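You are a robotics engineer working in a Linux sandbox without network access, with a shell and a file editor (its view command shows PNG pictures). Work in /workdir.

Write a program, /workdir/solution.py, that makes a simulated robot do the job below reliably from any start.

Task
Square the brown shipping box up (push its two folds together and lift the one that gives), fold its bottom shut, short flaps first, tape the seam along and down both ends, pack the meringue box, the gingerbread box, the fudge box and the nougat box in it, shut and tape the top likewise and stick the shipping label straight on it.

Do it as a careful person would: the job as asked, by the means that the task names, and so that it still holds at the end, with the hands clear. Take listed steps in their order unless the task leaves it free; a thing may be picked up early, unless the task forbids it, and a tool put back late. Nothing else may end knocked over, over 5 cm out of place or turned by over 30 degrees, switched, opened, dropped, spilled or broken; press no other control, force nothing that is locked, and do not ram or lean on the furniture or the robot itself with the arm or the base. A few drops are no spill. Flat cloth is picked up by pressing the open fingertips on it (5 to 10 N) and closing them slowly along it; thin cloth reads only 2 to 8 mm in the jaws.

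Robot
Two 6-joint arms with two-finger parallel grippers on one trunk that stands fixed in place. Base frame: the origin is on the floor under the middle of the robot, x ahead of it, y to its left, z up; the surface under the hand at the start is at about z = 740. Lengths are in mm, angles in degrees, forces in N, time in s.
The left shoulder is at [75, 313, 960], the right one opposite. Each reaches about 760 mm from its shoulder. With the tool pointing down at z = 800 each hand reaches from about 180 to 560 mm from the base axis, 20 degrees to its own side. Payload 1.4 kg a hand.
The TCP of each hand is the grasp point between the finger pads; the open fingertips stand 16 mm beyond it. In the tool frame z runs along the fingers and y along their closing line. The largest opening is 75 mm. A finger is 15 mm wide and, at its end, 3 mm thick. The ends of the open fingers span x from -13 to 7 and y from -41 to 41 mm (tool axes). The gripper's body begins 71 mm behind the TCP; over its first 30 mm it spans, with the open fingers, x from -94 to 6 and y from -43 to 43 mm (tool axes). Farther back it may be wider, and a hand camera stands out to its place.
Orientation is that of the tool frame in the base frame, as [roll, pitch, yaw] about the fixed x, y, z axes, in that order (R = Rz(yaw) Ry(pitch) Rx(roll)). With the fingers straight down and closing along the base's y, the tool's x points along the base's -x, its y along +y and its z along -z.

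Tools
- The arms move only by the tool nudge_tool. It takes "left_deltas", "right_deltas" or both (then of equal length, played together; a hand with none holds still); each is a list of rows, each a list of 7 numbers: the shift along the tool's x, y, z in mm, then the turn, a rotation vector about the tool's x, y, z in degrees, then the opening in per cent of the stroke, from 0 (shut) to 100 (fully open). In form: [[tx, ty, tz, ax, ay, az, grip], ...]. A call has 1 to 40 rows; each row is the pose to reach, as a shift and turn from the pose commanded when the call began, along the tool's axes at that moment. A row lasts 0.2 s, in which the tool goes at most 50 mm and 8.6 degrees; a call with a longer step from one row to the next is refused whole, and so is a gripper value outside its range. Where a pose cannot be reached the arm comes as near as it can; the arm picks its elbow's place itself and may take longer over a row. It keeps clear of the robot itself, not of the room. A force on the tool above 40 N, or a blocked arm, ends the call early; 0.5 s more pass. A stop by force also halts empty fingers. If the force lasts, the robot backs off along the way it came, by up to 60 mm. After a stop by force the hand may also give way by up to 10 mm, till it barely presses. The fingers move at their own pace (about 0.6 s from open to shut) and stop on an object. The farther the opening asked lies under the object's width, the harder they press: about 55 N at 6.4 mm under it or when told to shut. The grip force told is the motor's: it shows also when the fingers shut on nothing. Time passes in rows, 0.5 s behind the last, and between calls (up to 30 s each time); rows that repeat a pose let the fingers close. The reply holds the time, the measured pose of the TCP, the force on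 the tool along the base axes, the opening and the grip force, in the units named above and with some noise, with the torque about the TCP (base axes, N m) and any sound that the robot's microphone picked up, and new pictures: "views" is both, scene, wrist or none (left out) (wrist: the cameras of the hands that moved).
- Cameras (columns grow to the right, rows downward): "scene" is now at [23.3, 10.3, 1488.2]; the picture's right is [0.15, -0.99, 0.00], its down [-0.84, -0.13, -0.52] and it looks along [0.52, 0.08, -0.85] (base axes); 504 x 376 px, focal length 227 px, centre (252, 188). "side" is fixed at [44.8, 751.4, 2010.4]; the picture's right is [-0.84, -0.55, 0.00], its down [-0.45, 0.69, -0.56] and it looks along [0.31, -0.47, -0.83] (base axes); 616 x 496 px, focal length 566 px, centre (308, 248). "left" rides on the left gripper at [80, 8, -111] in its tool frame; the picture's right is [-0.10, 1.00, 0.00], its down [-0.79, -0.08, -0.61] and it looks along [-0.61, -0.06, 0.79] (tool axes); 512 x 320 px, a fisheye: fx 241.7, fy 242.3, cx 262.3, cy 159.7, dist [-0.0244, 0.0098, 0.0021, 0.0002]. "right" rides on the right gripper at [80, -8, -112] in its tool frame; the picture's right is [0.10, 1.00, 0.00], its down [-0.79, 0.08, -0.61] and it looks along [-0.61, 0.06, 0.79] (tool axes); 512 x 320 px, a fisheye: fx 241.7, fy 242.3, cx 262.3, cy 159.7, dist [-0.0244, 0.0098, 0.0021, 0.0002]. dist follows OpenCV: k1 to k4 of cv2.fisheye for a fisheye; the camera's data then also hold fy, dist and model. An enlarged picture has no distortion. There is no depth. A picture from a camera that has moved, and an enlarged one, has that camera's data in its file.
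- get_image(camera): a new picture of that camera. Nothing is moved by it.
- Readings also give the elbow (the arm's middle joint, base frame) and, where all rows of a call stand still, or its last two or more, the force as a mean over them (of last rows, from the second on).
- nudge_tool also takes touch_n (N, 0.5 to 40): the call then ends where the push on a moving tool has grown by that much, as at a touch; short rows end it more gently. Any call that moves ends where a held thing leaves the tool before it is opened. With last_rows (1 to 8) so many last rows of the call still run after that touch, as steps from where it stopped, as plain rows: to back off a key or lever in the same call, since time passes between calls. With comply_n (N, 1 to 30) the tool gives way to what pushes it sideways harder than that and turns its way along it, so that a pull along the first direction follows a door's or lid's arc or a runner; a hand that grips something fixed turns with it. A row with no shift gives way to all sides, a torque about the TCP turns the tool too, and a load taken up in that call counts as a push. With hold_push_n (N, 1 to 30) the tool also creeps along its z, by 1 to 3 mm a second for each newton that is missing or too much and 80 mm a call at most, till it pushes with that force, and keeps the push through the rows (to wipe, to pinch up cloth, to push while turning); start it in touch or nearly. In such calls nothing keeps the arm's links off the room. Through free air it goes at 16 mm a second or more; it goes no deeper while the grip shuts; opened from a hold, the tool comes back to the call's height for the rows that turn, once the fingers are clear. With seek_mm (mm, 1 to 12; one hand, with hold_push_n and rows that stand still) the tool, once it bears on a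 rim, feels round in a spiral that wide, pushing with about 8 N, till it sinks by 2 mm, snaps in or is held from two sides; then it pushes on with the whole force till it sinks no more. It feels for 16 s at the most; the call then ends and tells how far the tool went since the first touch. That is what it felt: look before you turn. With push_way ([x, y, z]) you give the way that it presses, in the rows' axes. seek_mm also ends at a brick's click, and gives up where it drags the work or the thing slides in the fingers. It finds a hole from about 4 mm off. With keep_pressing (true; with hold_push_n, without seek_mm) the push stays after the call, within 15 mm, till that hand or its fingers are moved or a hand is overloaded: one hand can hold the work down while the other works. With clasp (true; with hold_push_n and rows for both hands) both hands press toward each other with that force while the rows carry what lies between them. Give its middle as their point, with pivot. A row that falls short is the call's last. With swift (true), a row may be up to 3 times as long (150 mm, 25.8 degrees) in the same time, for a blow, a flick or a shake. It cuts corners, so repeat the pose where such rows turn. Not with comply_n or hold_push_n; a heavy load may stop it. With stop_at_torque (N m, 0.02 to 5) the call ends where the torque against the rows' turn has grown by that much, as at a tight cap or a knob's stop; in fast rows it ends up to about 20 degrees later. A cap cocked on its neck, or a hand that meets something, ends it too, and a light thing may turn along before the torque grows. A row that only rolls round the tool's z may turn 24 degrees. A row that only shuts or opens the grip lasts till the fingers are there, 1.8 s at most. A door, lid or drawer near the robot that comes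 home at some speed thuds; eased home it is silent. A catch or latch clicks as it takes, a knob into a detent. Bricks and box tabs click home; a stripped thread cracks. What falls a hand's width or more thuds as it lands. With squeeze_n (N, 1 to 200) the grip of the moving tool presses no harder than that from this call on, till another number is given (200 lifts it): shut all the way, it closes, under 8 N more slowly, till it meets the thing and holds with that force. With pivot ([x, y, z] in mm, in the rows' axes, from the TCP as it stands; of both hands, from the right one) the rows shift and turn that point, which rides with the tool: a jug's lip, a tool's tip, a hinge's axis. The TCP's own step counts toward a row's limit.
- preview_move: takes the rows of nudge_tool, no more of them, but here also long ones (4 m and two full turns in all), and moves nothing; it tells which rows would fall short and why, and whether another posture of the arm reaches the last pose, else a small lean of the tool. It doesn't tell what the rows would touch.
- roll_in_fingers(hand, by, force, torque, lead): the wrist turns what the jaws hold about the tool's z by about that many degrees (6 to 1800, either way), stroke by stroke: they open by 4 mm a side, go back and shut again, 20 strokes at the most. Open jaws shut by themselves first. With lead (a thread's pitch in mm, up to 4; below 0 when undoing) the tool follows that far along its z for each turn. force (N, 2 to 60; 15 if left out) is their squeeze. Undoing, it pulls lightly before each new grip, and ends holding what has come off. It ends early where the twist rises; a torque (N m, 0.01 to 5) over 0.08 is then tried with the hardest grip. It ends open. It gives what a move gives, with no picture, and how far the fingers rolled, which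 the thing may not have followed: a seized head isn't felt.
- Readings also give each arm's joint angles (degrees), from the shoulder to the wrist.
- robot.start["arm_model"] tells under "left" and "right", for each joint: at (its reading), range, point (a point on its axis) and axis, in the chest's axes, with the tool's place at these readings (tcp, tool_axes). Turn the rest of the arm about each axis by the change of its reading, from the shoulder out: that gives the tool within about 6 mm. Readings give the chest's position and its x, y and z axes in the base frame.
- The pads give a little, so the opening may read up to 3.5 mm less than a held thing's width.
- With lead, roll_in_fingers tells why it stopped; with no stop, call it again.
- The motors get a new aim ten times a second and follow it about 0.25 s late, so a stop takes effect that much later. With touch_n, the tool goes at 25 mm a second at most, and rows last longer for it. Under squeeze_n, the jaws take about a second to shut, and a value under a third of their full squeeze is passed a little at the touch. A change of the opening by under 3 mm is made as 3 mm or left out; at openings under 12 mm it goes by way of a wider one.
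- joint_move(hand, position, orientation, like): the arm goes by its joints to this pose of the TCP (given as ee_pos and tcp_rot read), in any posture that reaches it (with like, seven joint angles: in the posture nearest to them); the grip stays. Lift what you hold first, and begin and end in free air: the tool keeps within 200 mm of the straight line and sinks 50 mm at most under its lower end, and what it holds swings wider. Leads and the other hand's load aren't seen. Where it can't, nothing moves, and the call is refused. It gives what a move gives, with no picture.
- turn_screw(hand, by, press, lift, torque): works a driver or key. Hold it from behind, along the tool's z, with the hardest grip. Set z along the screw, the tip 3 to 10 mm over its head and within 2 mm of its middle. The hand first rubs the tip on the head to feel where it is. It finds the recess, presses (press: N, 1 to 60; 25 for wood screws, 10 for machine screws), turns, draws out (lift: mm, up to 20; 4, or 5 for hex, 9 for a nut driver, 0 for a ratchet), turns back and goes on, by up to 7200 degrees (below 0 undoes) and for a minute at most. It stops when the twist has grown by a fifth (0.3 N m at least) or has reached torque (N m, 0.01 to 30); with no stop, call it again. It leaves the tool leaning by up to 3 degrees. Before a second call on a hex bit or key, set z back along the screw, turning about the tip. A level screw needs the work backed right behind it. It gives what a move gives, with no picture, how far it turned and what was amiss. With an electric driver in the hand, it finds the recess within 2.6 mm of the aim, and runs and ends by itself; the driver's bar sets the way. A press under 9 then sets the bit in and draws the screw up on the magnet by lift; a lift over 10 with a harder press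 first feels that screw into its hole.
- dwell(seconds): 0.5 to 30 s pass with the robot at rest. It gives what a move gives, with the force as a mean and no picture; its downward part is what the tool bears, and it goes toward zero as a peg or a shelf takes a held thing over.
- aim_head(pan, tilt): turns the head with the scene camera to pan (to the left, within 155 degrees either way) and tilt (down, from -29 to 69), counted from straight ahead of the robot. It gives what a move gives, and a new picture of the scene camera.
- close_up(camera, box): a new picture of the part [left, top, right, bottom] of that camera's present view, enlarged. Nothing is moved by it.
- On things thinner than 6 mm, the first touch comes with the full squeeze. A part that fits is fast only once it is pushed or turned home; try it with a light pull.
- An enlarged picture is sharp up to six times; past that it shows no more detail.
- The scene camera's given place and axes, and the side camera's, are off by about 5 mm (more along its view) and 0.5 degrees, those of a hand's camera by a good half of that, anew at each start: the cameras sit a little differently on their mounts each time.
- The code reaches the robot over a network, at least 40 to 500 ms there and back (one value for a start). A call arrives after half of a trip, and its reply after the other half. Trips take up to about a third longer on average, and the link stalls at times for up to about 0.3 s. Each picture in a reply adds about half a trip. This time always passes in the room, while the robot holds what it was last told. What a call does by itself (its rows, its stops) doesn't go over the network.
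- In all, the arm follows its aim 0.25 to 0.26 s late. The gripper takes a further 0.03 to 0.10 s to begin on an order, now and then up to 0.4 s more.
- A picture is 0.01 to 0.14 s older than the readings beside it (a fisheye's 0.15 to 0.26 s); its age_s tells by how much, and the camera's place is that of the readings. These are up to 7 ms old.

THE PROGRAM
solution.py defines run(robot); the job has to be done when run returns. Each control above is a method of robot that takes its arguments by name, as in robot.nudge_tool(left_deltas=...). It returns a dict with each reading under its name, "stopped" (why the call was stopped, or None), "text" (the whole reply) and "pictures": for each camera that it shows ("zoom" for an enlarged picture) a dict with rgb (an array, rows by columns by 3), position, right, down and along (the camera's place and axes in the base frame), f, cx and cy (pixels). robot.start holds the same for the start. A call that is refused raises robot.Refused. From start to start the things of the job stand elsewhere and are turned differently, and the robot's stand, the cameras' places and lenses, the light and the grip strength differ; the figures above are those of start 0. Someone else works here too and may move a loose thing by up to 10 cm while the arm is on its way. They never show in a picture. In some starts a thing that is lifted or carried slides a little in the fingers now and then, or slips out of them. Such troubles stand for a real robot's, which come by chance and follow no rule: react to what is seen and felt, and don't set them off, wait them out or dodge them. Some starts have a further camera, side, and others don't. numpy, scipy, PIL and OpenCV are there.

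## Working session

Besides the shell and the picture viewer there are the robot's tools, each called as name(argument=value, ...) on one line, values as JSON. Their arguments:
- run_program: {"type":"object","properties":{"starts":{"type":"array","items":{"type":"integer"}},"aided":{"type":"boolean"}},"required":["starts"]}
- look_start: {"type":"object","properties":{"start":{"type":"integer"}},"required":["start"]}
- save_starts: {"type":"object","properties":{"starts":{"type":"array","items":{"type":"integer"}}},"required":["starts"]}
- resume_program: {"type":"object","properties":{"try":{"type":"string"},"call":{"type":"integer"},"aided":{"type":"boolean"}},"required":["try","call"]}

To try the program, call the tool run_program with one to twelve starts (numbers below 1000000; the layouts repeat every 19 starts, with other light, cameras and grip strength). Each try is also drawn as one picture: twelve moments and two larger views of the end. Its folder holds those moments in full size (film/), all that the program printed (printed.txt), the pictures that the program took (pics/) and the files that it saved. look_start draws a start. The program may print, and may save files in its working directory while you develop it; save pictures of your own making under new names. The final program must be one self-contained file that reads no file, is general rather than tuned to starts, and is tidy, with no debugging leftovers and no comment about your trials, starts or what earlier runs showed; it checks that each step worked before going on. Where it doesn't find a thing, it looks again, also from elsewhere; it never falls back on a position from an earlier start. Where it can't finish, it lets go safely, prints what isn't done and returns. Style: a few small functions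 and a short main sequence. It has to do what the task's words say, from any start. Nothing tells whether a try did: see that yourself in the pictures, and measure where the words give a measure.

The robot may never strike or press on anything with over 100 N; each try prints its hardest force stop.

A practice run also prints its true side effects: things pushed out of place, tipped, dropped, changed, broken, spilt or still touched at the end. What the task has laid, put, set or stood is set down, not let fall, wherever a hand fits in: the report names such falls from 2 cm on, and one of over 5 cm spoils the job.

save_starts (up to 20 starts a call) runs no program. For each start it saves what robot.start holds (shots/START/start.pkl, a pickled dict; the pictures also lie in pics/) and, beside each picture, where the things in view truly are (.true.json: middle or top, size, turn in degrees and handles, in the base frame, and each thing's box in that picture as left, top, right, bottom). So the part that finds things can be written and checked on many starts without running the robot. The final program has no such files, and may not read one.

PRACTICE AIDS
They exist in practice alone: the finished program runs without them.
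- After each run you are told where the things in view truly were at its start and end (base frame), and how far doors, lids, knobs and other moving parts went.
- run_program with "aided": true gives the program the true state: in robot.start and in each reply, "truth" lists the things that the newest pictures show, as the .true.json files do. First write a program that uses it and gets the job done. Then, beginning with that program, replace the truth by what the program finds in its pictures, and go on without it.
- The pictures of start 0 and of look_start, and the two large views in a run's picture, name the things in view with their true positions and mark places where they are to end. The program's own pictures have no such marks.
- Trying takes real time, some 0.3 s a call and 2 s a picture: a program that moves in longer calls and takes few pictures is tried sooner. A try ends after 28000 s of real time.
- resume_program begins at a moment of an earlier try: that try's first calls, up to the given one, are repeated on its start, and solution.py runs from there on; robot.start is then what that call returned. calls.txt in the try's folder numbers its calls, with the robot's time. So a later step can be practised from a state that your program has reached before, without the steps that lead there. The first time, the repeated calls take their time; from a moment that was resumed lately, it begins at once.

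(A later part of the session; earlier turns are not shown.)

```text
truly, at the start (base frame, mm): meringue box middle [397.0, 285.0, 761.0], turned -116.0 degrees; brown shipping box inside top [465.0, 97.0, 824.0], turned -119.0 degrees; gingerbread box middle [386.0, 494.0, 757.0], turned -124.0 degrees; fudge box middle [631.0, -405.0, 755.0], turned 38.0 degrees; nougat box middle [439.0, -404.0, 754.0], turned -151.0 degrees; shipping label middle [512.0, 390.0, 815.0], turned -109.0 degrees; short toadstool stem middle [448.0, -620.0, 777.0], turned -90.0 degrees; chocolate fir middle [548.0, -620.0, 795.0], turned -90.0 degrees; tall toadstool stem middle [498.0, -670.0, 788.0], turned -90.0 degrees; short toadstool stem middle [448.0, -720.0, 777.0], turned -90.0 degrees; chocolate fir middle [548.0, -670.0, 795.0], turned -90.0 degrees; cake pillar middle [598.0, -620.0, 801.0], turned -90.0 degrees; label feeder middle [537.0, 382.0, 777.0], turned -109.0 degrees; drying block middle [523.0, -695.0, 754.0], turned -90.0 degrees; brown shipping box right wall middle [411.0, -91.0, 744.0], turned to 2.0 degrees (shut 90.0, open 0.0); red tape gun middle [566.0, -213.0, 769.0], turned -7.0 degrees
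truly, at the end (base frame, mm): brown shipping box middle [420.0, -83.0, 792.0], turned 157.0 degrees; meringue box middle [514.0, 11.0, 768.0], turned 151.0 degrees; brown shipping box inside top [452.0, -8.0, 748.0], turned 157.0 degrees; gingerbread box middle [483.0, -51.0, 764.0], turned 157.0 degrees; fudge box middle [382.0, -12.0, 762.0], turned 157.0 degrees; nougat box middle [416.0, 54.0, 761.0], turned -24.0 degrees; shipping label middle [469.0, 31.0, 845.0], turned -112.0 degrees; short toadstool stem middle [448.0, -620.0, 777.0], turned -90.0 degrees; label feeder middle [537.0, 382.0, 777.0], turned -109.0 degrees; tall toadstool stem middle [498.0, -670.0, 788.0], turned -90.0 degrees; short toadstool stem middle [448.0, -720.0, 777.0], turned -90.0 degrees; chocolate fir middle [548.0, -620.0, 795.0], turned -90.0 degrees; chocolate fir middle [548.0, -670.0, 795.0], turned -90.0 degrees; cake pillar middle [598.0, -620.0, 801.0], turned -90.0 degrees; drying block middle [523.0, -695.0, 754.0], turned -90.0 degrees; chocolate fir middle [548.0, -720.0, 795.0], turned -90.0 degrees
truly, parts that move: brown shipping box right wall turns from 90 (shut) to 0 (open) degrees: 2 at the start, 2 to 135 on the way, 87.6 at the end; brown shipping box front bottom flap turns from 90 (shut) to 0 (open) degrees: 0 at the start, -1.1 to 90.3 on the way, 90 at the end; brown shipping box left bottom flap turns from 90 (shut) to 0 (open) degrees: 0 at the start, 0 to 133.3 on the way, 89.7 at the end; brown shipping box left wall turns from 90 (shut) to 0 (open) degrees: 2 at the start, 2 to 135 on the way, 87.6 at the end; brown shipping box back bottom flap turns from 90 (shut) to 0 (open) degrees: 0 at the start, -2.1 to 90.3 on the way, 90 at the end; brown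 shipping box back wall turns from 90 (shut) to 0 (open) degrees: 178 at the start, 45 to 178 on the way, 92.4 at the end; brown shipping box left top flap turns from 90 (shut) to 0 (open) degrees: 0 at the start, -1.5 to 127.2 on the way, 89.9 at the end; brown shipping box front top flap turns from 90 (shut) to 0 (open) degrees: -0 at the start, -3.6 to 90.3 on the way, 89.9 at the end

start 50: the program ran to its end; ended at 1619 s after 867 calls; force stops 0; side effects: none; picture: runs/113_start50/film.png
truly, at the start (base frame, mm): meringue box middle [363.0, 236.0, 761.0], turned -73.0 degrees; brown shipping box inside top [382.0, 24.0, 823.0], turned -74.0 degrees; gingerbread box middle [393.0, 458.0, 757.0], turned 160.0 degrees; fudge box middle [415.0, -469.0, 755.0], turned -8.0 degrees; nougat box middle [531.0, -500.0, 754.0], turned 162.0 degrees; shipping label middle [485.0, 272.0, 815.0], turned -61.0 degrees; brown shipping box left bottom flap middle [332.0, 41.0, 748.0], turned to 0.0 degrees (shut 90.0, open 0.0); brown shipping box left wall middle [416.0, 65.0, 748.0], turned to 2.0 degrees (shut 90.0, open 0.0); brown shipping box front bottom flap middle [337.0, 11.0, 742.0], turned to 0.0 degrees (shut 90.0, open 0.0); brown shipping box left top flap middle [500.0, 89.0, 748.0], turned to 0.0 degrees (shut 90.0, open 0.0); label feeder middle [507.0, 285.0, 777.0], turned -61.0 degrees; short toadstool stem middle [398.0, -670.0, 777.0], turned -90.0 degrees; brown shipping box front top flap middle [512.0, 61.0, 742.0], turned to 0.0 degrees (shut 90.0, open 0.0); red tape gun middle [447.0, -317.0, 769.0], turned 15.0 degrees; chocolate fir middle [498.0, -670.0, 795.0], turned -90.0 degrees; brown shipping box back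 bottom flap middle [381.0, -143.0, 751.0], turned to 0.0 degrees (shut 90.0, open 0.0)
truly, at the end (base frame, mm): brown shipping box middle [332.0, -32.0, 792.0], turned 107.0 degrees; meringue box middle [459.0, -39.0, 769.0], turned -75.0 degrees; brown shipping box inside top [411.0, -8.0, 748.0], turned 107.0 degrees; gingerbread box middle [390.0, -58.0, 764.0], turned 107.0 degrees; fudge box middle [360.0, 43.0, 762.0], turned 106.0 degrees; nougat box middle [531.0, -500.0, 754.0], turned 162.0 degrees; shipping label middle [485.0, 272.0, 815.0], turned -61.0 degrees; short toadstool stem middle [398.0, -670.0, 777.0], turned -90.0 degrees; chocolate fir middle [498.0, -670.0, 795.0], turned -90.0 degrees; red tape gun middle [447.0, -318.0, 769.0], turned 13.0 degrees; tall toadstool stem middle [448.0, -720.0, 788.0], turned -90.0 degrees; short toadstool stem middle [398.0, -770.0, 777.0], turned -90.0 degrees; label feeder middle [507.0, 285.0, 777.0], turned -61.0 degrees; chocolate fir middle [498.0, -720.0, 795.0], turned -90.0 degrees; cake pillar middle [548.0, -670.0, 801.0], turned -90.0 degrees; brown shipping box right top flap middle [377.0, 100.0, 880.0], turned to -1.5 degrees (shut 90.0, open 0.0)
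truly, parts that move: brown shipping box left bottom flap turns from 90 (shut) to 0 (open) degrees: 0 at the start, 0 to 134.9 on the way, 89.7 at the end; brown shipping box left wall turns from 90 (shut) to 0 (open) degrees: 2 at the start, 2 to 135 on the way, 89.5 at the end; brown shipping box front bottom flap turns from 90 (shut) to 0 (open) degrees: 0 at the start, -3.7 to 90.3 on the way, 89.8 at the end; brown shipping box left top flap turns from 90 (shut) to 0 (open) degrees: 0 at the start, 0 to 0 on the way, 0 at the end; brown shipping box front top flap turns from 90 (shut) to 0 (open) degrees: 0 at the start, -1 to 6.8 on the way, -0 at the end; brown shipping box back bottom flap turns from 90 (shut) to 0 (open) degrees: 0 at the start, -2.1 to 90.3 on the way, 89.7 at the end; brown shipping box back wall turns from 90 (shut) to 0 (open) degrees: 178 at the start, 45 to 178 on the way, 90.5 at the end; brown shipping box back top flap turns from 90 (shut) to 0 (open) degrees: 0 at the start, -1.5 to 7 on the way, -1.2 at the end
Stopped, because an arm can't get there. Not done: pack the nougat box; fold the top's short flaps; fold the top's long flaps; tape the top; put the tape gun back; stick the label on

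start 53: the program ran to its end; ended at 1434 s after 778 calls; force stops 1, the hardest at 40 N; side effects: none; picture: runs/113_start53/film.png
truly, at the start (base frame, mm): brown shipping box middle [428.0, 130.0, 742.0], turned -90.0 degrees; meringue box middle [403.0, 489.0, 761.0], turned 167.0 degrees; brown shipping box inside top [383.0, 130.0, 823.0], turned -90.0 degrees; gingerbread box middle [440.0, 320.0, 757.0], turned 117.0 degrees; fudge box middle [385.0, -425.0, 755.0], turned 8.0 degrees; nougat box middle [541.0, -395.0, 754.0], turned 132.0 degrees; shipping label middle [533.0, 350.0, 815.0], turned -90.0 degrees; short toadstool stem middle [398.0, -620.0, 777.0], turned -90.0 degrees; red tape gun middle [436.0, -254.0, 769.0], turned -2.0 degrees; chocolate fir middle [498.0, -620.0, 795.0], turned -90.0 degrees; tall toadstool stem middle [448.0, -670.0, 788.0], turned -90.0 degrees; cake pillar middle [548.0, -620.0, 801.0], turned -90.0 degrees; chocolate fir middle [498.0, -670.0, 795.0], turned -90.0 degrees; short toadstool stem middle [398.0, -720.0, 777.0], turned -90.0 degrees; drying block middle [473.0, -695.0, 754.0], turned -90.0 degrees; cake pillar middle [548.0, -670.0, 801.0], turned -90.0 degrees
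truly, at the end (base frame, mm): brown shipping box middle [332.0, -23.0, 794.0], turned 104.0 degrees; meringue box middle [458.0, -36.0, 768.0], turned 105.0 degrees; brown shipping box inside top [411.0, -3.0, 748.0], turned 104.0 degrees; gingerbread box middle [440.0, 320.0, 757.0], turned 117.0 degrees; fudge box middle [385.0, -425.0, 755.0], turned 8.0 degrees; nougat box middle [541.0, -395.0, 754.0], turned 132.0 degrees; shipping label middle [533.0, 350.0, 815.0], turned -90.0 degrees; short toadstool stem middle [398.0, -620.0, 777.0], turned -90.0 degrees; tall toadstool stem middle [448.0, -670.0, 788.0], turned -90.0 degrees; chocolate fir middle [498.0, -620.0, 795.0], turned -90.0 degrees; short toadstool stem middle [398.0, -720.0, 777.0], turned -90.0 degrees; chocolate fir middle [498.0, -670.0, 795.0], turned -90.0 degrees; cake pillar middle [548.0, -620.0, 801.0], turned -90.0 degrees; drying block middle [473.0, -695.0, 754.0], turned -90.0 degrees; red tape gun middle [440.0, -255.0, 769.0], turned -2.0 degrees; chocolate fir middle [498.0, -720.0, 795.0], turned -90.0 degrees
truly, parts that move: brown shipping box left wall turns from 90 (shut) to 0 (open) degrees: 2 at the start, 2 to 135 on the way, 87.6 at the end; brown shipping box front top flap turns from 90 (shut) to 0 (open) degrees: 0 at the start, -0.9 to 3.4 on the way, 1.2 at the end; brown shipping box left top flap turns from 90 (shut) to 0 (open) degrees: 0 at the start, -1.5 to 0 on the way, -1.5 at the end; brown shipping box back wall turns from 90 (shut) to 0 (open) degrees: 178 at the start, 45 to 178 on the way, 92.4 at the end; brown shipping box front bottom flap turns from 90 (shut) to 0 (open) degrees: 0 at the start, -0.6 to 90.3 on the way, 89.8 at the end; brown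 shipping box back top flap turns from 90 (shut) to 0 (open) degrees: 0 at the start, -1.3 to 3.7 on the way, -0.3 at the end; brown shipping box left bottom flap turns from 90 (shut) to 0 (open) degrees: 0 at the start, 0 to 133.3 on the way, 89.7 at the end; brown shipping box right wall turns from 90 (shut) to 0 (open) degrees: 2 at the start, 2 to 135 on the way, 87.6 at the end
Stopped, because something is in the way of the left hand. Not done: pack the gingerbread box; pack the fudge box; pack the nougat box; fold the top's short flaps; fold the top's long flaps; tape the top; put the tape gun back; stick the label on
```

```bash
cd /workdir; cat l.sh; ./l.sh 113 'MISS|GAVE|DONE|heard|UNREACH' | cut -c1-170
```

```text
#!/bin/bash
# l.sh RUN [grep-pattern] : condensed log
cd /workdir; for d in runs/$1*; do echo "### $d"; grep -E "${2:-^==|MISS|STOP|UNREACH|heard|DONE|route}" $d/log.txt | cut -c1-${W:-200}; tail -n 6 $d/printed.txt | cut -c1-200; done
### runs/113_start38
  #481 heard: snap
  #1136 heard: snap
ALL DONE t=2337 23:42
### runs/113_start40
MISS tape an arm can't get there
  #479 heard: snap
  #1111 heard: snap
ALL DONE t=2374 23:43
### runs/113_start42
  #476 heard: snap
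  #1076 heard: snap
MISS put_gun an arm can't get there
ALL DONE t=2698 23:47
### runs/113_start43
  #481 heard: snap
  #1128 heard: snap
ALL DONE t=2531 23:45
### runs/113_start45
MISS square_up the box slides from under the left hand
MISS square_up the box slides from under the left hand
UNREACH 1  3 [34.6 73.1 19.9 74.7 73.6 37. ]
MISS fold_long an arm can't get there
MISS tape stopped in row 3 (left hand): the arm was blocked; the commanded pose is now the measured one
MISS withdraw stopped in row 5 (left hand): the arm was blocked; the commanded pose is now the measured one
MISS withdraw stopped in row 5 (left hand): the arm was blocked; the commanded pose is now the measured one
MISS withdraw stopped in row 5 (left hand): the arm was blocked; the commanded pose is now the measured one
MISS withdraw stopped in row 5 (left hand): the arm was blocked; the commanded pose is now the measured one
MISS tape a finger has missed its flap
MISS withdraw an arm can't get there
UNREACH 1  3 [ 8.5 61.3 18.2 17.5 32.4  3.7]
UNREACH 2  3 [ 8.5 61.8 18.2 18.2 32.3  3.7]
UNREACH 3  4 [ 8.6 62.5 17.8 19.2 32.3  3.6]
MISS withdraw stopped in row 16 (right hand): the arm was blocked; the commanded pose is now the measured one
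  #785 heard: snap
UNREACH 1  0 [  2.7  54.3  69.5  88.6  18.7 -55.1]
UNREACH 2  0 [  2.2  53.8  68.3  91.6  19.  -56.6]
MISS pack something is in the way of the left hand
MISS fold_short stopped in row 3 (left hand): the force on the tool passed its limit at 44 N (the readings are from after the stop); the commanded pose is now the measure
MISS fold_short stopped in row 4 (left hand): the force on the tool passed its limit at 42 N (the readings are from after the stop); the commanded pose is now the measure
MISS fold_short stopped in row 4 (left hand): the force on the tool passed its limit at 42 N (the readings are from after the stop); the commanded pose is now the measure
MISS fold_short stopped in row 4 (left hand): the force on the tool passed its limit at 43 N (the readings are from after the stop); the commanded pose is now the measure
MISS fold_short stopped in row 4 (left hand): the force on the tool passed its limit at 42 N (the readings are from after the stop); the commanded pose is now the measure
MISS fold_short stopped in row 4 (left hand): the force on the tool passed its limit at 43 N (the readings are from after the stop); the commanded pose is now the measure
GAVE UP
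Stopped, because stopped in row 4 (left hand): the force on the tool passed its limit at 43 N (the readings are from after the stop); the commanded pose is now the measur
### runs/113_start47
  #491 heard: snap
MISS pack an arm can't get there
  #1128 heard: snap
UNREACH 1  283 [-22.8  89.6  13.  134.3  54.4  96.8]
MISS stick_label an arm can't get there
UNREACH 1  282 [-22.9  89.6  13.  134.2  54.2  97. ]
MISS stick_label an arm can't get there
UNREACH 1  282 [-22.9  89.6  13.  134.2  54.2  96.9]
MISS stick_label an arm can't get there
UNREACH 1  282 [-22.8  89.6  13.  134.3  54.3  96.9]
MISS stick_label an arm can't get there
UNREACH 1  282 [-22.9  89.6  13.  134.2  54.2  96.9]
MISS stick_label an arm can't get there
UNREACH 1  282 [-22.8  89.6  13.  134.2  54.2  96.9]
MISS stick_label an arm can't get there
GAVE UP
Stopped, because an arm can't get there. Not done: stick the label on
### runs/113_start50
MISS square_up something is in the way of the left hand
  #527 heard: snap
MISS pack something is in the way of the left hand
UNREACH 1  167 [ 47.5  80.2  13.3  60.8  64.7 -73.8]
MISS pack an arm can't get there
UNREACH 1  166 [ 47.6  80.2  13.3  60.6  64.9 -73.4]
MISS pack an arm can't get there
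UNREACH 1  168 [ 47.5  80.2  13.3  60.9  64.5 -74.2]
MISS pack an arm can't get there
UNREACH 1  167 [ 47.5  80.2  13.3  60.7  64.7 -73.7]
MISS pack an arm can't get there
UNREACH 1  168 [ 47.5  80.2  13.3  60.9  64.6 -74. ]
MISS pack an arm can't get there
UNREACH 1  168 [ 47.5  80.2  13.3  60.9  64.6 -74. ]
MISS pack an arm can't get there
GAVE UP
Stopped, because an arm can't get there. Not done: pack the nougat box; fold the top's short flaps; fold the top's long flaps; tape the top; put the tape gun back; stick 
### runs/113_start51
  #482 heard: snap
MISS put_gun stopped in row 5 (left hand): the arm was blocked; the commanded pose is now the measured one
UNREACH 1  0 [  0.6  54.5  73.4  88.8  22.7 -66. ]
UNREACH 2  0 [  0.1  53.9  72.5  91.5  23.1 -67.3]
UNREACH 3  0 [ -0.5  53.4  71.5  94.1  23.4 -68.5]
MISS pack the fingers missed the fudge box
UNREACH 1  96 [ 49.3  83.7  12.9  32.1  70.8 -41.9]
MISS pack an arm can't get there
UNREACH 1  96 [ 49.2  83.7  12.9  32.1  70.7 -42. ]
MISS pack an arm can't get there
UNREACH 1  95 [ 49.3  83.7  12.9  32.   71.  -41.7]
MISS pack an arm can't get there
UNREACH 1  95 [ 49.4  83.7  12.9  31.8  71.6 -41.2]
MISS pack an arm can't get there
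UNREACH 1  96 [ 49.3  83.7  12.9  32.   70.9 -41.8]
MISS pack an arm can't get there
UNREACH 1  95 [ 49.3  83.7  12.9  32.1  70.8 -41.9]
MISS pack an arm can't get there
GAVE UP
Stopped, because an arm can't get there. Not done: pack the nougat box; fold the top's short flaps; fold the top's long flaps; tape the top; put the tape gun back; stick 
### runs/113_start52
UNREACH 1  4 [ 22.   59.4  17.7  96.6  65.9 -10. ]
UNREACH 2  3 [22.1 58.  20.9 85.7 66.  -9.9]
UNREACH 3  2 [22.2 57.1 23.1 84.9 66.  -9.8]
  #490 heard: snap
MISS pack the fingers missed the nougat box
  #1130 heard: snap
ALL DONE t=2413 23:46
### runs/113_start53
  #480 heard: snap
MISS pack something is in the way of the left hand
MISS pack something is in the way of the left hand
MISS pack something is in the way of the left hand
MISS withdraw an arm can't get there
MISS pack something is in the way of the left hand
MISS withdraw an arm can't get there
MISS pack something is in the way of the left hand
MISS withdraw an arm can't get there
MISS pack something is in the way of the left hand
MISS withdraw stopped in row 4 (left hand): the force on the tool passed its limit at 40 N (the readings are from after the stop); the commanded pose is now the measured 
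GAVE UP
Stopped, because something is in the way of the left hand. Not done: pack the gingerbread box; pack the fudge box; pack the nougat box; fold the top's short flaps; fold t
### runs/113_start54
  #501 heard: snap
MISS tape an arm can't get there
  #1133 heard: snap
MISS put_gun an arm can't get there
ALL DONE t=2782 23:51
### runs/113_start55
MISS tape stopped in row 2 (left hand): the arm was blocked; the commanded pose is now the measured one
MISS withdraw stopped in row 5 (left hand): the arm was blocked; the commanded pose is now the measured one
MISS withdraw stopped in row 5 (left hand): the arm was blocked; the commanded pose is now the measured one
  #387 heard: thud, thud, thud, thud
MISS tape something is in the way of the left hand
MISS tape something is in the way of the left hand
MISS tape something is in the way of the left hand
MISS tape something is in the way of the left hand
MISS tape something is in the way of the left hand
GAVE UP
MISS put_gun something is in the way of the left hand
MISS put_gun something is in the way of the left hand
MISS put_gun something is in the way of the left hand
MISS put_gun something is in the way of the left hand
MISS put_gun something is in the way of the left hand
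MISS put_gun something is in the way of the left hand
GAVE UP
Stopped, because something is in the way of the left hand. Not done: tape the bottom; put the tape gun back; turn the box over; pack the meringue box; pack the gingerbrea
```

```bash
cd /workdir; cat src/a_geom.py src/c_robot.py
```

```text
"""Square up, tape, pack, close and label a shipping box with two soft arms."""
from collections import namedtuple

import cv2
import numpy as np
from scipy.optimize import least_squares
from scipy.spatial.transform import Rotation

TABLE = 740.0
HANDS = ("left", "right")
X, Y, Z = np.eye(3)
CORNERS = np.array([(x, y, z) for x in (-1, 1) for y in (-1, 1) for z in (-1, 1)])


# ---------------------------------------------------------------- geometry

def unit(v):
    return np.asarray(v, float) / np.linalg.norm(v, axis=-1, keepdims=True)


def frame(origin=(0, 0, 0), axes=np.eye(3)):
    T = np.eye(4)
    T[:3, :3], T[:3, 3] = axes, origin
    return T


def shift(x=0.0, y=0.0, z=0.0):
    return frame((x, y, z))


def turn(axis, degrees, about=(0, 0, 0)):
    R = cv2.Rodrigues(np.radians(np.asarray(axis, float) * degrees))[0]
    return frame(about - R @ about, R)


def aim(origin, z, x):
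    """The frame with this z axis and its x axis as near to x as can be."""
    z = unit(z)
    x = unit(x - z * (z @ x))
    return frame(origin, np.c_[x, np.cross(z, x), z])


def at(T, points):
    return np.asarray(points, float) @ T[:3, :3].T + T[:3, 3]


def inv(T):
    return np.linalg.inv(T)


def rotvec(R):
    return Rotation.from_matrix(R[:3, :3]).as_rotvec(degrees=True)


def apart(A, B):
    """Distance and angle between two frames."""
    return np.linalg.norm(A[:3, 3] - B[:3, 3]), np.linalg.norm(rotvec(inv(A) @ B))


def between(A, B, t):
    T = A @ turn(rotvec(inv(A) @ B), t)
    T[:3, 3] = A[:3, 3] + (B[:3, 3] - A[:3, 3]) * t
    return T


def heading(v):
    return np.degrees(np.arctan2(v[1], v[0]))


def level(degrees):
    return turn(Z, degrees)[:3, 0]


def wrap(degrees, period=360):
    return (degrees + period / 2) % period - period / 2


def sin(degrees):
    return np.sin(np.radians(degrees))


def cos(degrees):
    return np.cos(np.radians(degrees))


def block(T, low, high):
    """A cuboid as (frame at its middle, half sizes), from its corners in the frame T."""
    low, high = np.array(low, float), np.array(high, float)
    return T @ frame((low + high) / 2), np.abs(high - low) / 2


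def placed(T, blocks):
    return [(T @ B, half) for B, half in blocks]


# ---------------------------------------------------------------- the arms

JOINTS = [0, 1, 3, 4, 5, 6]                           # the readings that belong to real joints
STIFFNESS = np.radians([80, 80, 80, 12, 12, 12]) * 1000  # N mm per degree
FRICTION = np.array([0.3, 0.9, 0.9, 0.9, 0.9, 0.7])   # degrees by which a joint trails its command
STUCK = np.array([2.5, 3.6, 3.3, 5.5, 5.5, 5.5])      # and by which it does so only when the arm is held back
HOME = np.array([0.0, 0, 90, 0, 90, 0])               # upper arm upright, hand straight ahead
PARKED = np.array([-42.0, 0, 95, 75, 90, 0])
CARRYING = np.array([-35.0, 0, 85, 10, 60, 0])        # parked with the gun
SHOWN = np.array([[26, 54, 48, 79, 90, 35], [-17, 40, 66, 75, 38, -102], [-27, 36, 70, 67, 42, 16],
                  [-39, 6, 125, 54, 45, 1], [1, 1, 103, 76, 90, 44], [8, -23, 131, 43, 36, -66],
                  [6, -43, 159, 13, 36, -87], [44, -10, 153, -38, 56, -68], [24, 21, 115, -27, 39, -56],
                  [20, 30, 90, 35, 50, -30]], float)   # postures in which the head sees both fingertips
TIP = 16.0                                            # a hand's frame lies this far beyond the TCP
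FREE = np.zeros(3)
OTHER, WAYS = {"left": "right", "right": "left"}, {"left": 1, "right": -1}
ROOM = [block(np.eye(4), (100, -900, 0), (1000, 900, TABLE + 75)),   # what lies on the table, and the easel behind
        block(shift(630, 0, TABLE) @ turn(Y, 30), (0, -450, 0), (300, 450, 300))]
TRUNK = [block(np.eye(4), (-100, -425, 0), (152, 425, 853)), block(np.eye(4), (-40, -35, 0), (30, 35, 1600)),
         block(np.eye(4), (-100, -130, 1380), (140, 130, 1600)),
         *(block(shift(y=y), (0, -32, 0), (106, 32, 1000)) for y in (-300, 300))]
BULK = np.array([(-44, 0, -176, 41), (90, 0, -139, 26), *((x, way * y, z, r) for way in (1, -1) for x, y, z, r in (
    (-77, 40, -77, 36), (-7, 45, -68, 32), (-6, 32, -19, 29)))])   # the balls of a hand that the robot keeps off its trunk


class Miss(Exception):
    """A step didn't work."""


def check(condition, trouble):
    if not condition:
        raise Miss(trouble)


def hand(tip, toward=0, pitch=90, roll=0, lean=0):
    """A hand frame whose fingers point along this heading and so far down, leaning to the right.

    Unrolled, the camera is below the hand; a roll of 90 takes it to the left.
    """
    return frame(tip) @ turn(Z, toward) @ turn(X, lean) @ turn(Y, 90 + pitch) @ turn(Z, roll)


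def hand_blocks(T, opening=75):
    """The room that a hand takes up."""
    side = opening / 2
    return [block(T, low, high) for low, high in (
        ((-30, -side - 8, -35), (6, side + 8, 0)), ((-65, -side - 18, -60), (6, side + 18, -35)),
        ((-100, -side - 42, -125), (8, side + 42, -60)), ((-80, -36, -250), (0, 36, -125)),
        ((0, -25, -160), (112, 25, -105)))]


def hand_balls(opening):
    """Balls (x, y, z, radius) that cover a hand."""
    finger = np.array([(0, 1, -4, 5), (-6, 3, -20, 9), (0, 5, -38, 7), (-31, 5, -39, 8), (-45, 8, -55, 10),
                       (-4, 12, -72, 11), (-85, 10, -82, 14)]) + (0, opening / 2, 0, 0)
    side = np.vstack([finger, (-80, 30, -105, 18), (-45, 30, -105, 18), (-10, 30, -105, 18)])
    return np.vstack([side, side * (1, -1, 1, 1), (-45, 0, -140, 40), (25, 0, -150, 10), (50, 0, -145, 10),
                      (88, 0, -130, 26)])


def carried(T, balls):
    return np.c_[at(T, balls[:, :3]), balls[:, 3]]


def clearance(balls, blocks):
    """The least gap between balls and blocks; below 0 where they overlap."""
    gaps = [np.inf]
    for T, half in blocks:
        d = np.abs((balls[:, :3] - T[:3, 3]) @ T[:3, :3]) - half
        gaps.append((np.linalg.norm(np.maximum(d, 0), axis=1) + np.minimum(d.max(1), 0) - balls[:, 3]).min())
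    return min(gaps)


def spacing(balls, others):
    """The least gap between two sets of balls."""
    return (np.linalg.norm(balls[:, None, :3] - others[:, :3], axis=2) - balls[:, 3:] - others[:, 3]).min()


def easiest(options, trouble):
    """The earliest of the options that gives about as little trouble as any."""
    best = (np.inf, None)
    for i, option in enumerate(options):
        if best[0] > 8 * i / len(options):
            best = min(best, (trouble(option) + 8 * i / len(options), i))
    log("easiest", best[1], [o for o in options[best[1]] if np.ndim(o) == 0] if isinstance(options[0], tuple) else options[best[1]] if np.ndim(options[0]) == 0 else "", round(best[0], 1))
    return options[best[1]]


class Arm:
    """One arm: its geometry, how far it truly is from its readings, and what it was last told."""

    def __init__(self, start, side):
        model, chest = start["arm_model"][side], np.array(start["chest position"])
        self.zero, self.limits = np.array(model["at"])[JOINTS], (np.array(model["range"])[JOINTS] + (1, -1)).T
        self.limits[0, 2] = 16                        # the elbow is never told to go quite straight
        self.pivots, self.axes = np.array(model["point"])[JOINTS] + chest, unit(np.array(model["axis"])[JOINTS])
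        self.tool = aim(model["tcp"] + chest, *np.array(model["tool_axes"])[[2, 0]])
        self.home = self.chain(HOME)
        self.error = np.zeros(9)                      # joint offsets and a shift of the shoulder
        self.read = self.goal = self.told = np.array(start[side + "_joint angles"])[JOINTS]
        self.lead, self.bias = np.zeros(6), np.zeros(6)
        self.push, self.trim, self.grip = np.zeros(3), np.zeros(3), 100.0
        self.camera = moved(inv(self.chain(self.read)[0]), start["pictures"][side])
        self.borne, self.middle, self.margin, self.adrift = 0, FREE, 13, False
        self.hold()

    def hold(self, name=None, grasp=np.eye(4), balls=(), weight=0, middle=FREE, point=FREE):
        """Note what the hand holds, and in which grasp.

        In the thing's frame, balls cover it, its weight acts at middle, and it pushes at point.
        """
        self.thing, self.grasp, self.held = name, grasp, carried(inv(grasp), np.reshape(balls, (-1, 4)))
        self.weight, self.point = weight, at(inv(grasp), point)
        if weight:
            self.middle = at(inv(grasp), middle)

    def chain(self, q):
        """The TCP's frame, the joints' places and their axes, as the robot reckons them."""
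        T, pivots, axes = np.eye(4), [], []
        for pivot, axis, angle in zip(self.pivots, self.axes, q - self.zero):
            pivots.append(at(T, pivot))
            axes.append(T[:3, :3] @ axis)
            T = T @ turn(axis, angle, pivot)
        return T @ self.tool, np.array(pivots), np.array(axes)

    def pose(self, q):
        """Where the hand truly is at these readings."""
        return frame(self.error[6:]) @ self.chain(q + self.error[:6])[0] @ shift(z=TIP)

    def jacobian(self, q, point):
        """How far a point of the hand moves for a degree of each joint."""
        T, pivots, axes = self.chain(q + self.error[:6])
        return np.radians(np.cross(axes, at(T, TIP * Z + point) - pivots)).T

    def solve(self, T):
        """The readings that put the hand at T, and by how much T lies beyond the arm's length."""
        home, (base, shoulder, elbow, pitch, yaw, roll), axes = self.home
        motion, hand_way = frame(-self.error[6:]) @ T @ inv(home @ shift(z=TIP)), axes[0, 2]
        wrist = at(motion, (yaw[0], roll[1], roll[2])) - base
        down, left, spin = Rotation.from_matrix((turn(Z, -heading(wrist)) @ motion)[:3, :3]).as_euler("YZX", True)
        upper, fore, span = (complex(v[0], v[2]) for v in (
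            elbow - shoulder, pitch - elbow, (np.hypot(*wrist[:2]), 0, wrist[2]) + base - shoulder
            - (yaw - pitch)[0] * np.array([cos(down), 0, -sin(down)])))
        bend = np.arccos(np.clip((abs(span) ** 2 - abs(upper) ** 2 - abs(fore) ** 2) / abs(2 * upper * fore), -1, 1))
        first = np.angle((abs(upper) + abs(fore) * np.exp(-1j * bend)) * upper / span, True)
        second = np.degrees(bend) + np.angle(fore / upper, True)
        q = HOME + (hand_way * heading(wrist), first, second, down - first - second, -hand_way * left, hand_way * spin)
        return q - self.error[:6], max(abs(span) - abs(upper) - abs(fore) + 4, 0)

    def joints(self, T):
        """The readings that bring the hand to T, or nearly so."""
        q, beyond = self.solve(T)
        near = np.clip(q, *self.limits)
        if beyond > 2 or (near != q).any(): unreach("", round(beyond), q)
        check(beyond < 30 and np.abs(near - q).max() < 20, "an arm can't get there")
        return near

    def effort(self, A, B):
        """How long a move is, in millimetres or what takes as long in turns of the hand and the joints."""
        far, angle = apart(A, B)
        return max(far, 5 * angle, 6 * np.abs(self.solve(A)[0] - self.solve(B)[0]).max())

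    def leeway(self, q):
        """How far the hand and what it holds stay from the trunk."""
        return clearance(carried(self.chain(q)[0] @ shift(z=TIP), np.vstack([BULK, self.held])), TRUNK)

    def strain(self, path):
        """How ill a list of poses suits the arm: 0 if all are easy, over 14 if one can't be reached."""
        worst = 0
        for T in np.reshape(path, (-1, 4, 4)):
            q, beyond = self.solve(T)
            room = np.minimum(q - self.limits[0], self.limits[1] - q).min()
            worst = max(worst, beyond + max(13 - room, 0) + max(self.margin - self.leeway(q), 0))
        return worst

    def give(self, q):
        """How far the soft joints must be told beyond q to bear the load and push as wanted."""
        torques = self.push @ self.jacobian(q, self.point) + self.borne * self.jacobian(q, self.middle)[2]
        return np.degrees(torques) / STIFFNESS

    def firmer(self, most):
        """The push, up to most, that takes up the better part of what the tip lags behind its goal."""
        J = self.jacobian(self.goal, self.point)
        softness = J * np.degrees(1 / STIFFNESS) @ J.T + np.eye(3)
        push = self.push + 0.8 * np.linalg.solve(softness, at(self.pose(self.goal) - self.pose(self.read), self.point))
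        return push * min(1, most / (np.linalg.norm(push) + 1e-9))

    def catch_up(self, force, most):
        """Trim the push, up to most, by what the tip lags behind its goal across the force; returns that lag."""
        J = self.jacobian(self.goal, self.point)
        across = np.eye(3) - np.outer(force, force) / (force @ force + 1e-9)
        lag = across @ at(self.pose(self.goal) - self.pose(self.read), self.point)
        self.trim = across @ (self.trim + 0.7 * np.linalg.solve(J * np.degrees(1 / STIFFNESS) @ J.T + np.eye(3), lag))
        self.trim *= min(1, most / (np.linalg.norm(self.trim) + 1e-9))
        return np.linalg.norm(lag)

    def command(self, q):
        """The command that brings the arm to q, ahead of it by the joints' friction."""
        self.lead, self.goal = np.clip(self.lead + 6 * (q - self.goal), -FRICTION, FRICTION), q
        return np.clip(q + self.lead + self.bias + self.give(q), *self.limits)

    def balls(self, q, opening=None):
        T, pivots, _ = self.chain(q + self.error[:6])
        links = np.vstack([np.linspace(pivots[1:3], pivots[2:4], 7).reshape(-1, 3), pivots[4:]])
        own = carried(T @ shift(z=TIP), np.vstack([hand_balls(0.75 * self.grip if opening is None else opening), self.held]))
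        return carried(frame(self.error[6:]), np.vstack([np.c_[links, np.full(len(links), 44)], own]))

    def blocks(self):
        pivots = self.chain(self.read + self.error[:6])[1] + self.error[6:]
        links = [block(aim(a, b - a, X + Y), (-42, -42, -35), (42, 42, np.linalg.norm(b - a) + 35))
                 for a, b in zip(pivots[1:5], pivots[2:])]
        return links + hand_blocks(self.pose(self.read), 0.75 * self.grip)


class Rig:
    """The robot, moved by true poses of its fingertips."""

    def __init__(self, robot):
        self.robot, self.last = robot, robot.start
        self.arms = {side: Arm(robot.start, side) for side in HANDS}
        self.camera, self.camera_error = robot.start["pictures"]["scene"], np.eye(4)
        self.places, self.shapes, self.rooms = {}, {}, {}   # by name, a thing's frame, its shape and the blocks round it
        self.sounds, self.berths = "", list(BERTHS)
        self.lifting = self.gun_home = None                 # the grasp that lifted the gun, and from where
        self.taken = None                                   # the pose in which a sweet box was taken

    def remember(self, name, T, shape, room=None):
        self.places[name], self.shapes[name], self.rooms[name] = T, shape, placed(T, room or shape.solids)
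        return T

    def around(self, *but):
        """The blocks round the things on the table."""
        return [b for name, blocks in self.rooms.items() if name not in but for b in blocks]
< truncated lines 329-390 >
...'t get there")

    def move(self, paths, speed=150, push=None):
        """Take the hands through their lists of poses, straight from one to the next, at speed mm/s.

        push gives for a hand the force that its tip is to exert by the end of the first leg.
        """
        self.take_up()
        paths = {side: [self.goal(side), *np.reshape(path, (-1, 4, 4))] for side, path in paths.items()}
        commands = {side: [] for side in paths}
        for leg in zip(*(zip(path, path[1:]) for path in paths.values())):
            size = max(self.arms[side].effort(*ends) for side, ends in zip(paths, leg))
            changes = [max(np.linalg.norm(force - self.arms[side].push) / 1.2, 3) for side, force in (push or {}).items()]
            count = int(max([size / (0.2 * speed)] + changes)) + 1
            for side, ends in zip(paths, leg):
                arm = self.arms[side]
                pushes = np.linspace(arm.push, (push or {}).get(side, arm.push), count + 1)
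                for i in range(1, count + 1):
                    arm.push = pushes[i]
                    commands[side].append(arm.command(arm.joints(between(*ends, i / count))))
            push = None
        self.play(commands)

    def reach(self, poses, forces=None, most=6, within=3, speed=40):
        """Move to poses, pushing up to most newtons harder till the tips are within so many mm of them.

        forces gives for a hand the force with which it bears on the work: that way the work stops it.
        """
        forces = {side: np.array((forces or {}).get(side, FREE), float) for side in poses}
        for _ in range(4):
            self.move(poses, speed, {side: forces[side] + self.arms[side].trim for side in poses})
            if max([self.arms[side].catch_up(forces[side], most) for side in poses]) < within:
                return True
        return False

    def touch(self, poses):
        """Lower the hands step by step till they stall on what lies at about these poses; returns how far above those."""
        heights, before = {}, dict.fromkeys(poses, np.inf)
        for z in range(-4, -35, -6):
            going = {side: T for side, T in poses.items() if side not in heights}
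            self.move({side: [shift(z=z) @ T] * 2 for side, T in going.items()}, 30)
            for side, T in going.items():
                height = self.pose(side)[2, 3] - T[2, 3]
                if height > z + 7 and height > before[side] - 2:
                    heights[side] = height
                before[side] = height
            if len(heights) == len(poses):
                self.move({side: shift(z=heights[side]) @ T for side, T in poses.items()}, 30)
                log("touch", z, {side: round(float(h), 1) for side, h in heights.items()})
                return heights
        raise Miss("the fingers touch nothing")

    def bear(self, poses, forces):
        """Push on what lies at about these poses, and stay where that stops the hands; returns their shifts from the poses."""
        self.move(poses, 30, {side: forces[side] * Z / 2 for side in poses})
        self.move({side: [T] * 2 for side, T in poses.items()}, 30, forces)
        shifts = {side: frame(self.pose(side)[:3, 3] - T[:3, 3]) for side, T in poses.items()}
        log("bear", {side: S[:3, 3] for side, S in shifts.items()})
        self.move({side: shifts[side] @ T for side, T in poses.items()}, 30)
        return shifts

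    def press(self, side, force):
        """Stay, and push with this force."""
        self.arms[side].trim = FREE
        self.move({side: self.goal(side)}, push={side: force})

    def ease(self, paths, speed=60):
        """Move, and stop pushing."""
        for side in paths:
            self.arms[side].trim = FREE
        self.move(paths, speed, dict.fromkeys(paths, FREE))

    def trouble(self, side, poses, blocks, opening):
        """How ill these poses suit the arm, and how much too near to the blocks they take it."""
        arm = self.arms[side]
        gap = min(clearance(arm.balls(arm.solve(T)[0], opening), blocks) for T in poses)
        return arm.strain(poses) + max(12 - gap, 0)

    def swing(self, postures):
        """Take the arms to these joint angles, each joint at an even pace."""
        count = int(max(np.abs(q - self.arms[side].goal).max() for side, q in postures.items()) / 6) + 1
        steps = {side: np.linspace(self.arms[side].goal, q, count + 1)[1:] for side, q in postures.items()}
        self.play({side: [self.arms[side].command(q) for q in steps[side]] for side in steps})

    def route(self, side, end):
        """Joint angles on the way to end that keep clear of the things, the other arm and the trunk."""
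        arm, other = self.arms[side], self.arms[OTHER[side]]
        blocks, others = ROOM + self.around(), other.balls(other.goal)

        def gap(q):
            balls = arm.balls(q)
            return min(clearance(balls, blocks), spacing(balls, others) - 10, arm.leeway(q) + 5)

        def steps(vias):
            stops = [arm.goal, *vias, end]
            return np.vstack([np.linspace(a, b, int(np.abs(b - a).max() / 5) + 2)[1:] for a, b in zip(stops, stops[1:])])

        def cost(vias):
            path = steps(vias)
            gone = np.cumsum(np.abs(np.diff(path, axis=0, prepend=[arm.goal]))[:, :4].max(1))
            wanted = np.minimum(30, np.minimum(first + gone, last + gone[-1] - gone)) - 3
            return sum(max(want - gap(q), 0) for want, q in zip(wanted, path)), len(path)

        first, last, random = gap(arm.goal), gap(end), np.random.default_rng(0)
        line, best = np.linspace(arm.goal, end, 6)[[1, 4]], ((np.inf, 0), None)
        for i in range(150):
            vias = line - 9 * i * np.array([0, 1, 0, -0.5, 0, 0]) if i < 5 else best[1] + random.normal(0, 7, (2, 6))
            vias = np.clip(vias, *arm.limits)
            best = min(best, (cost(vias), vias), key=lambda b: b[0][0] + b[0][1] / 4)
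            if best[0][0] < 4:
                break
        if i > 5: log("route", side, i, best[0], first, last)
        return steps(best[1])

    def travel(self, targets):
        """Take each hand in turn through free air to a pose, or to joint angles."""
        self.take_up()
        for side, target in targets.items():
            arm = self.arms[side]
            end = arm.joints(target) if np.ndim(target) == 2 else target
            arm.push = arm.trim = FREE
            self.play({side: [arm.command(q) for q in self.route(side, end)]})

    def parked(self, side):
        return CARRYING if self.arms[side].thing == GUN else PARKED

    def busy(self, sides):
        return [side for side in sides if np.abs(self.arms[side].goal - self.parked(side)).max() > 3]

    def park(self, *sides):
        for side in self.busy(sides or HANDS):
            self.travel({side: self.parked(side)})
            if self.arms[side].adrift:
                self.anchor(side)

    def withdraw(self):
        """Stop pushing, let go of all that isn't carried, lift the hands clear and park them."""
        busy = self.busy(HANDS)
        for side in reversed(busy):
            arm = self.arms[side]
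            if self.opening(side) < 8 and arm.thing != LABEL:
                arm.hold()
            if arm.push.any():
                arm.goal = arm.read
                self.ease({side: self.pose(side)})
        for side in sorted(busy, key=lambda side: self.arms[side].weight):
            arm, T = self.arms[side], self.pose(side)
            if not arm.thing:
                self.grip({side: min(self.opening(side) + 16, 75)})
            backs = (T @ shift(z=z) for z in (-50, -25) if T[2, 2] > -0.65 and not arm.thing)
            T = next((back for back in backs if arm.strain(back) < 14), T)
            rises = np.linspace(np.clip(TABLE + 290 - T[2, 3], 40, 260), 0, 9)
            rise = next((z for z in rises if arm.strain(shift(z=z) @ T) < 10), 0)
            self.ease({side: [T, shift(z=rise) @ T]}, 90)
            self.park(side)

    def settle(self, *sides):
        """In free air, correct the commands till the hands stand where they should."""
        for tries in range(7):
            commands = {}
            for side in sides:
                arm = self.arms[side]
                miss, far = arm.goal - arm.read, apart(self.pose(side), self.goal(side))[0]
                stuck = (np.abs(arm.told - arm.read - arm.give(arm.goal)) > STUCK).any()
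                if tries and far > 6: log("settle", side, tries, round(far), miss, arm.told - arm.read - arm.give(arm.goal))
                if tries and stuck and far > 6 or tries == 6 and far > 16:
                    arm.bias = np.zeros(6)
                    raise Miss(f"something is in the way of the {side} hand")
                if far > 5 or tries < 4 and (far > 1.5 or np.abs(miss).max() > 0.7):
                    miss = np.clip(miss, -STUCK / 2, STUCK / 2)
                    off = np.abs(miss) > 0.15
                    lead = np.where(off, FRICTION * np.sign(miss), arm.lead)
                    q = arm.told + off * (miss + 0.8 * (lead - arm.lead) * (lead * arm.lead <= 0))
                    arm.lead, arm.bias = lead, q - arm.goal - lead - arm.give(arm.goal)
                    commands[side] = [np.clip(q, *arm.limits)] * 2
            if not commands:
                return
            self.play(commands)

    def grip(self, openings, squeeze=200):
        """Open or shut the fingers to so many millimetres."""
        for side, opening in openings.items():
            self.arms[side].grip = float(np.clip(opening / 0.75, 0, 100))
        self.play({side: [self.arms[side].told] * 4 for side in openings}, squeeze_n=squeeze)

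    def rest(self, seconds=0.6):
        self.note(self.robot.dwell(seconds=seconds))

    def look(self, point, radius, side=None):
        """A close-up of what lies within radius of a point, from the head or from the hand on one side."""
        point, error, view = np.array(point, float), self.camera_error, moved(self.camera_error, self.camera)
        if side:
            arm, tcp = self.arms[side], self.pose(side) @ shift(z=-TIP)
            error, view = tcp @ inv(arm.chain(arm.read)[0]), moved(tcp, arm.camera)
        size, pixel = np.array(view["rgb"].shape[1::-1]), project(view, point)
        half = np.minimum(size / size[1] * radius * scale(view, point), size / 2).astype(int)
        if side:
            off = (pixel - size / 2) / view["f"]
            pixel = size / 2 + view["f"] * unit(off) * np.arctan(np.linalg.norm(off))
        middle = np.clip(pixel, half, size - half).astype(int)
        reply = self.robot.close_up(camera=side or "scene", box=np.r_[middle - half, middle + half].tolist())
        return moved(error, reply["pictures"]["zoom"])

    def blocks(self):
        """The parts of the robot that may hide something from the head."""
        return [block(np.eye(4), (0, -420, 0), (168, 420, 835))] + [b for arm in self.arms.values() for b in arm.blocks()]


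# ---------------------------------------------------------------- calibration

def finger_corners(side, opening):
    """The corners of the last 36 mm of a finger in the hand's frame: four at its tip, then four behind."""
    section = np.array([[5, 0, 0], [-6, 0, 0], [5, 2.5, 0], [-6, 2, 0],
                        [5.5, 0, -36], [-37, 0, -36], [5.5, 9.5, -36], [-37, 9, -36]])
    return (section + (0, opening / 2, 0)) * (1, side, 1)


def finger_match(picture, corners, reach):
    """How well a dark finger with these corners fits, for every shift of up to reach pixels."""
    pixels = project(picture, corners)
    low = np.floor(pixels.min(0)).astype(int) - 8
    size = np.ceil(pixels.max(0)).astype(int) + 8 - low
    shape, root = np.zeros(size[::-1] * 3, np.uint8), np.ones(size[::-1], np.uint8)
    cv2.fillConvexPoly(shape, cv2.convexHull((((pixels - low) * 3 + 1) * 16).astype(np.int32)), 255, shift=4)
    cv2.fillConvexPoly(root, cv2.convexHull((pixels[4:] - low).astype(np.int32)), 0)
    shape = cv2.GaussianBlur(cv2.resize(shape, tuple(size), interpolation=cv2.INTER_AREA) / 255, (0, 0), 1)
    weight = np.clip(cv2.distanceTransform(root, cv2.DIST_L2, 3) / 8 - 0.5, 0, 1)
    outline = (-np.dstack(np.gradient(shape)) * weight[..., None]).astype(np.float32)
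    slope = np.dstack(np.gradient(cv2.GaussianBlur(np.log(picture["rgb"].max(2) + np.float32(10)), (0, 0), 0.8)))
    slope /= np.linalg.norm(slope, axis=2, keepdims=True) + 0.1
    window = cv2.warpAffine(slope, np.c_[np.eye(2), reach - low], tuple(size + 2 * reach))
    return cv2.matchTemplate(window, outline, cv2.TM_CCORR) / np.linalg.norm(outline, axis=2).sum()


def find_fingertips(picture, T, opening, reach, slack):
    """The pixels of both fingertips, sought within reach mm of the pose T; None if they don't show."""
    reach, slack = (int(mm * scale(picture, T[:3, 3])) for mm in (reach, slack))
    fingers = [at(T, finger_corners(side, opening)) for side in (-1, 1)]
    fits = [finger_match(picture, corners, reach + slack) for corners in fingers]
    both = sum(cv2.dilate(fit, np.ones((2 * slack + 1,) * 2)) for fit in fits)[slack:-slack, slack:-slack]
    u, v = cv2.minMaxLoc(cv2.GaussianBlur(both, (0, 0), 2))[3]
    peaks = [cv2.minMaxLoc(fit[v:v + 2 * slack + 1, u:u + 2 * slack + 1]) for fit in fits]
    if min(peak[1] for peak in peaks) < 0.33:
        return None
    return np.array([project(picture, corners[:4].mean(0)) + peak[3] + (u, v) - reach - slack
                     for corners, peak in zip(fingers, peaks)])


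def fit_arm(arm, views):
    """Find an arm's errors from (readings, opening, picture) views of its fingertips; True if they agree."""
    def misses(error):
        arm.error, found = error, []
        for q, opening, picture, pixels in seen:
            tips = at(arm.pose(q), [finger_corners(side, opening)[:4].mean(0) for side in (-1, 1)])
            miss = (project(picture, tips) - pixels) / scale(picture, tips[0])
            found += [miss.mean(0), (miss[0] - miss[1]) / 0.6]
        return np.concatenate(found + [error / (1, 1.5, 1.5, 4, 3, 3, 20, 10, 8)])

    for reach, slack in ((38, 5), (12, 3), (4, 2)):
        seen = [(q, opening, picture, find_fingertips(picture, arm.pose(q), opening, reach, slack))
                for q, opening, picture in views]
        seen = [view for view in seen if view[3] is not None]
        fit = least_squares(misses, arm.error, loss="soft_l1")
        arm.error = fit.x
    log("cal", len(seen), fit.fun[:-9].std(), fit.x)
    return len(seen) >= 6 and np.median(np.abs(fit.fun)) < 1.5


def calibrate(rig, side):
    """Show a hand to the head in several postures, and learn how far it is from its readings."""
    views = []
    rig.grip({side: 75})
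    for q in SHOWN:
        rig.swing({side: q})
        rig.rest()
        views.append((rig.arms[side].read, rig.opening(side), rig.look(rig.pose(side)[:3, 3], 80)))
    rig.swing({side: PARKED})
    check(fit_arm(rig.arms[side], views), f"the {side} fingertips can't be made out")
```

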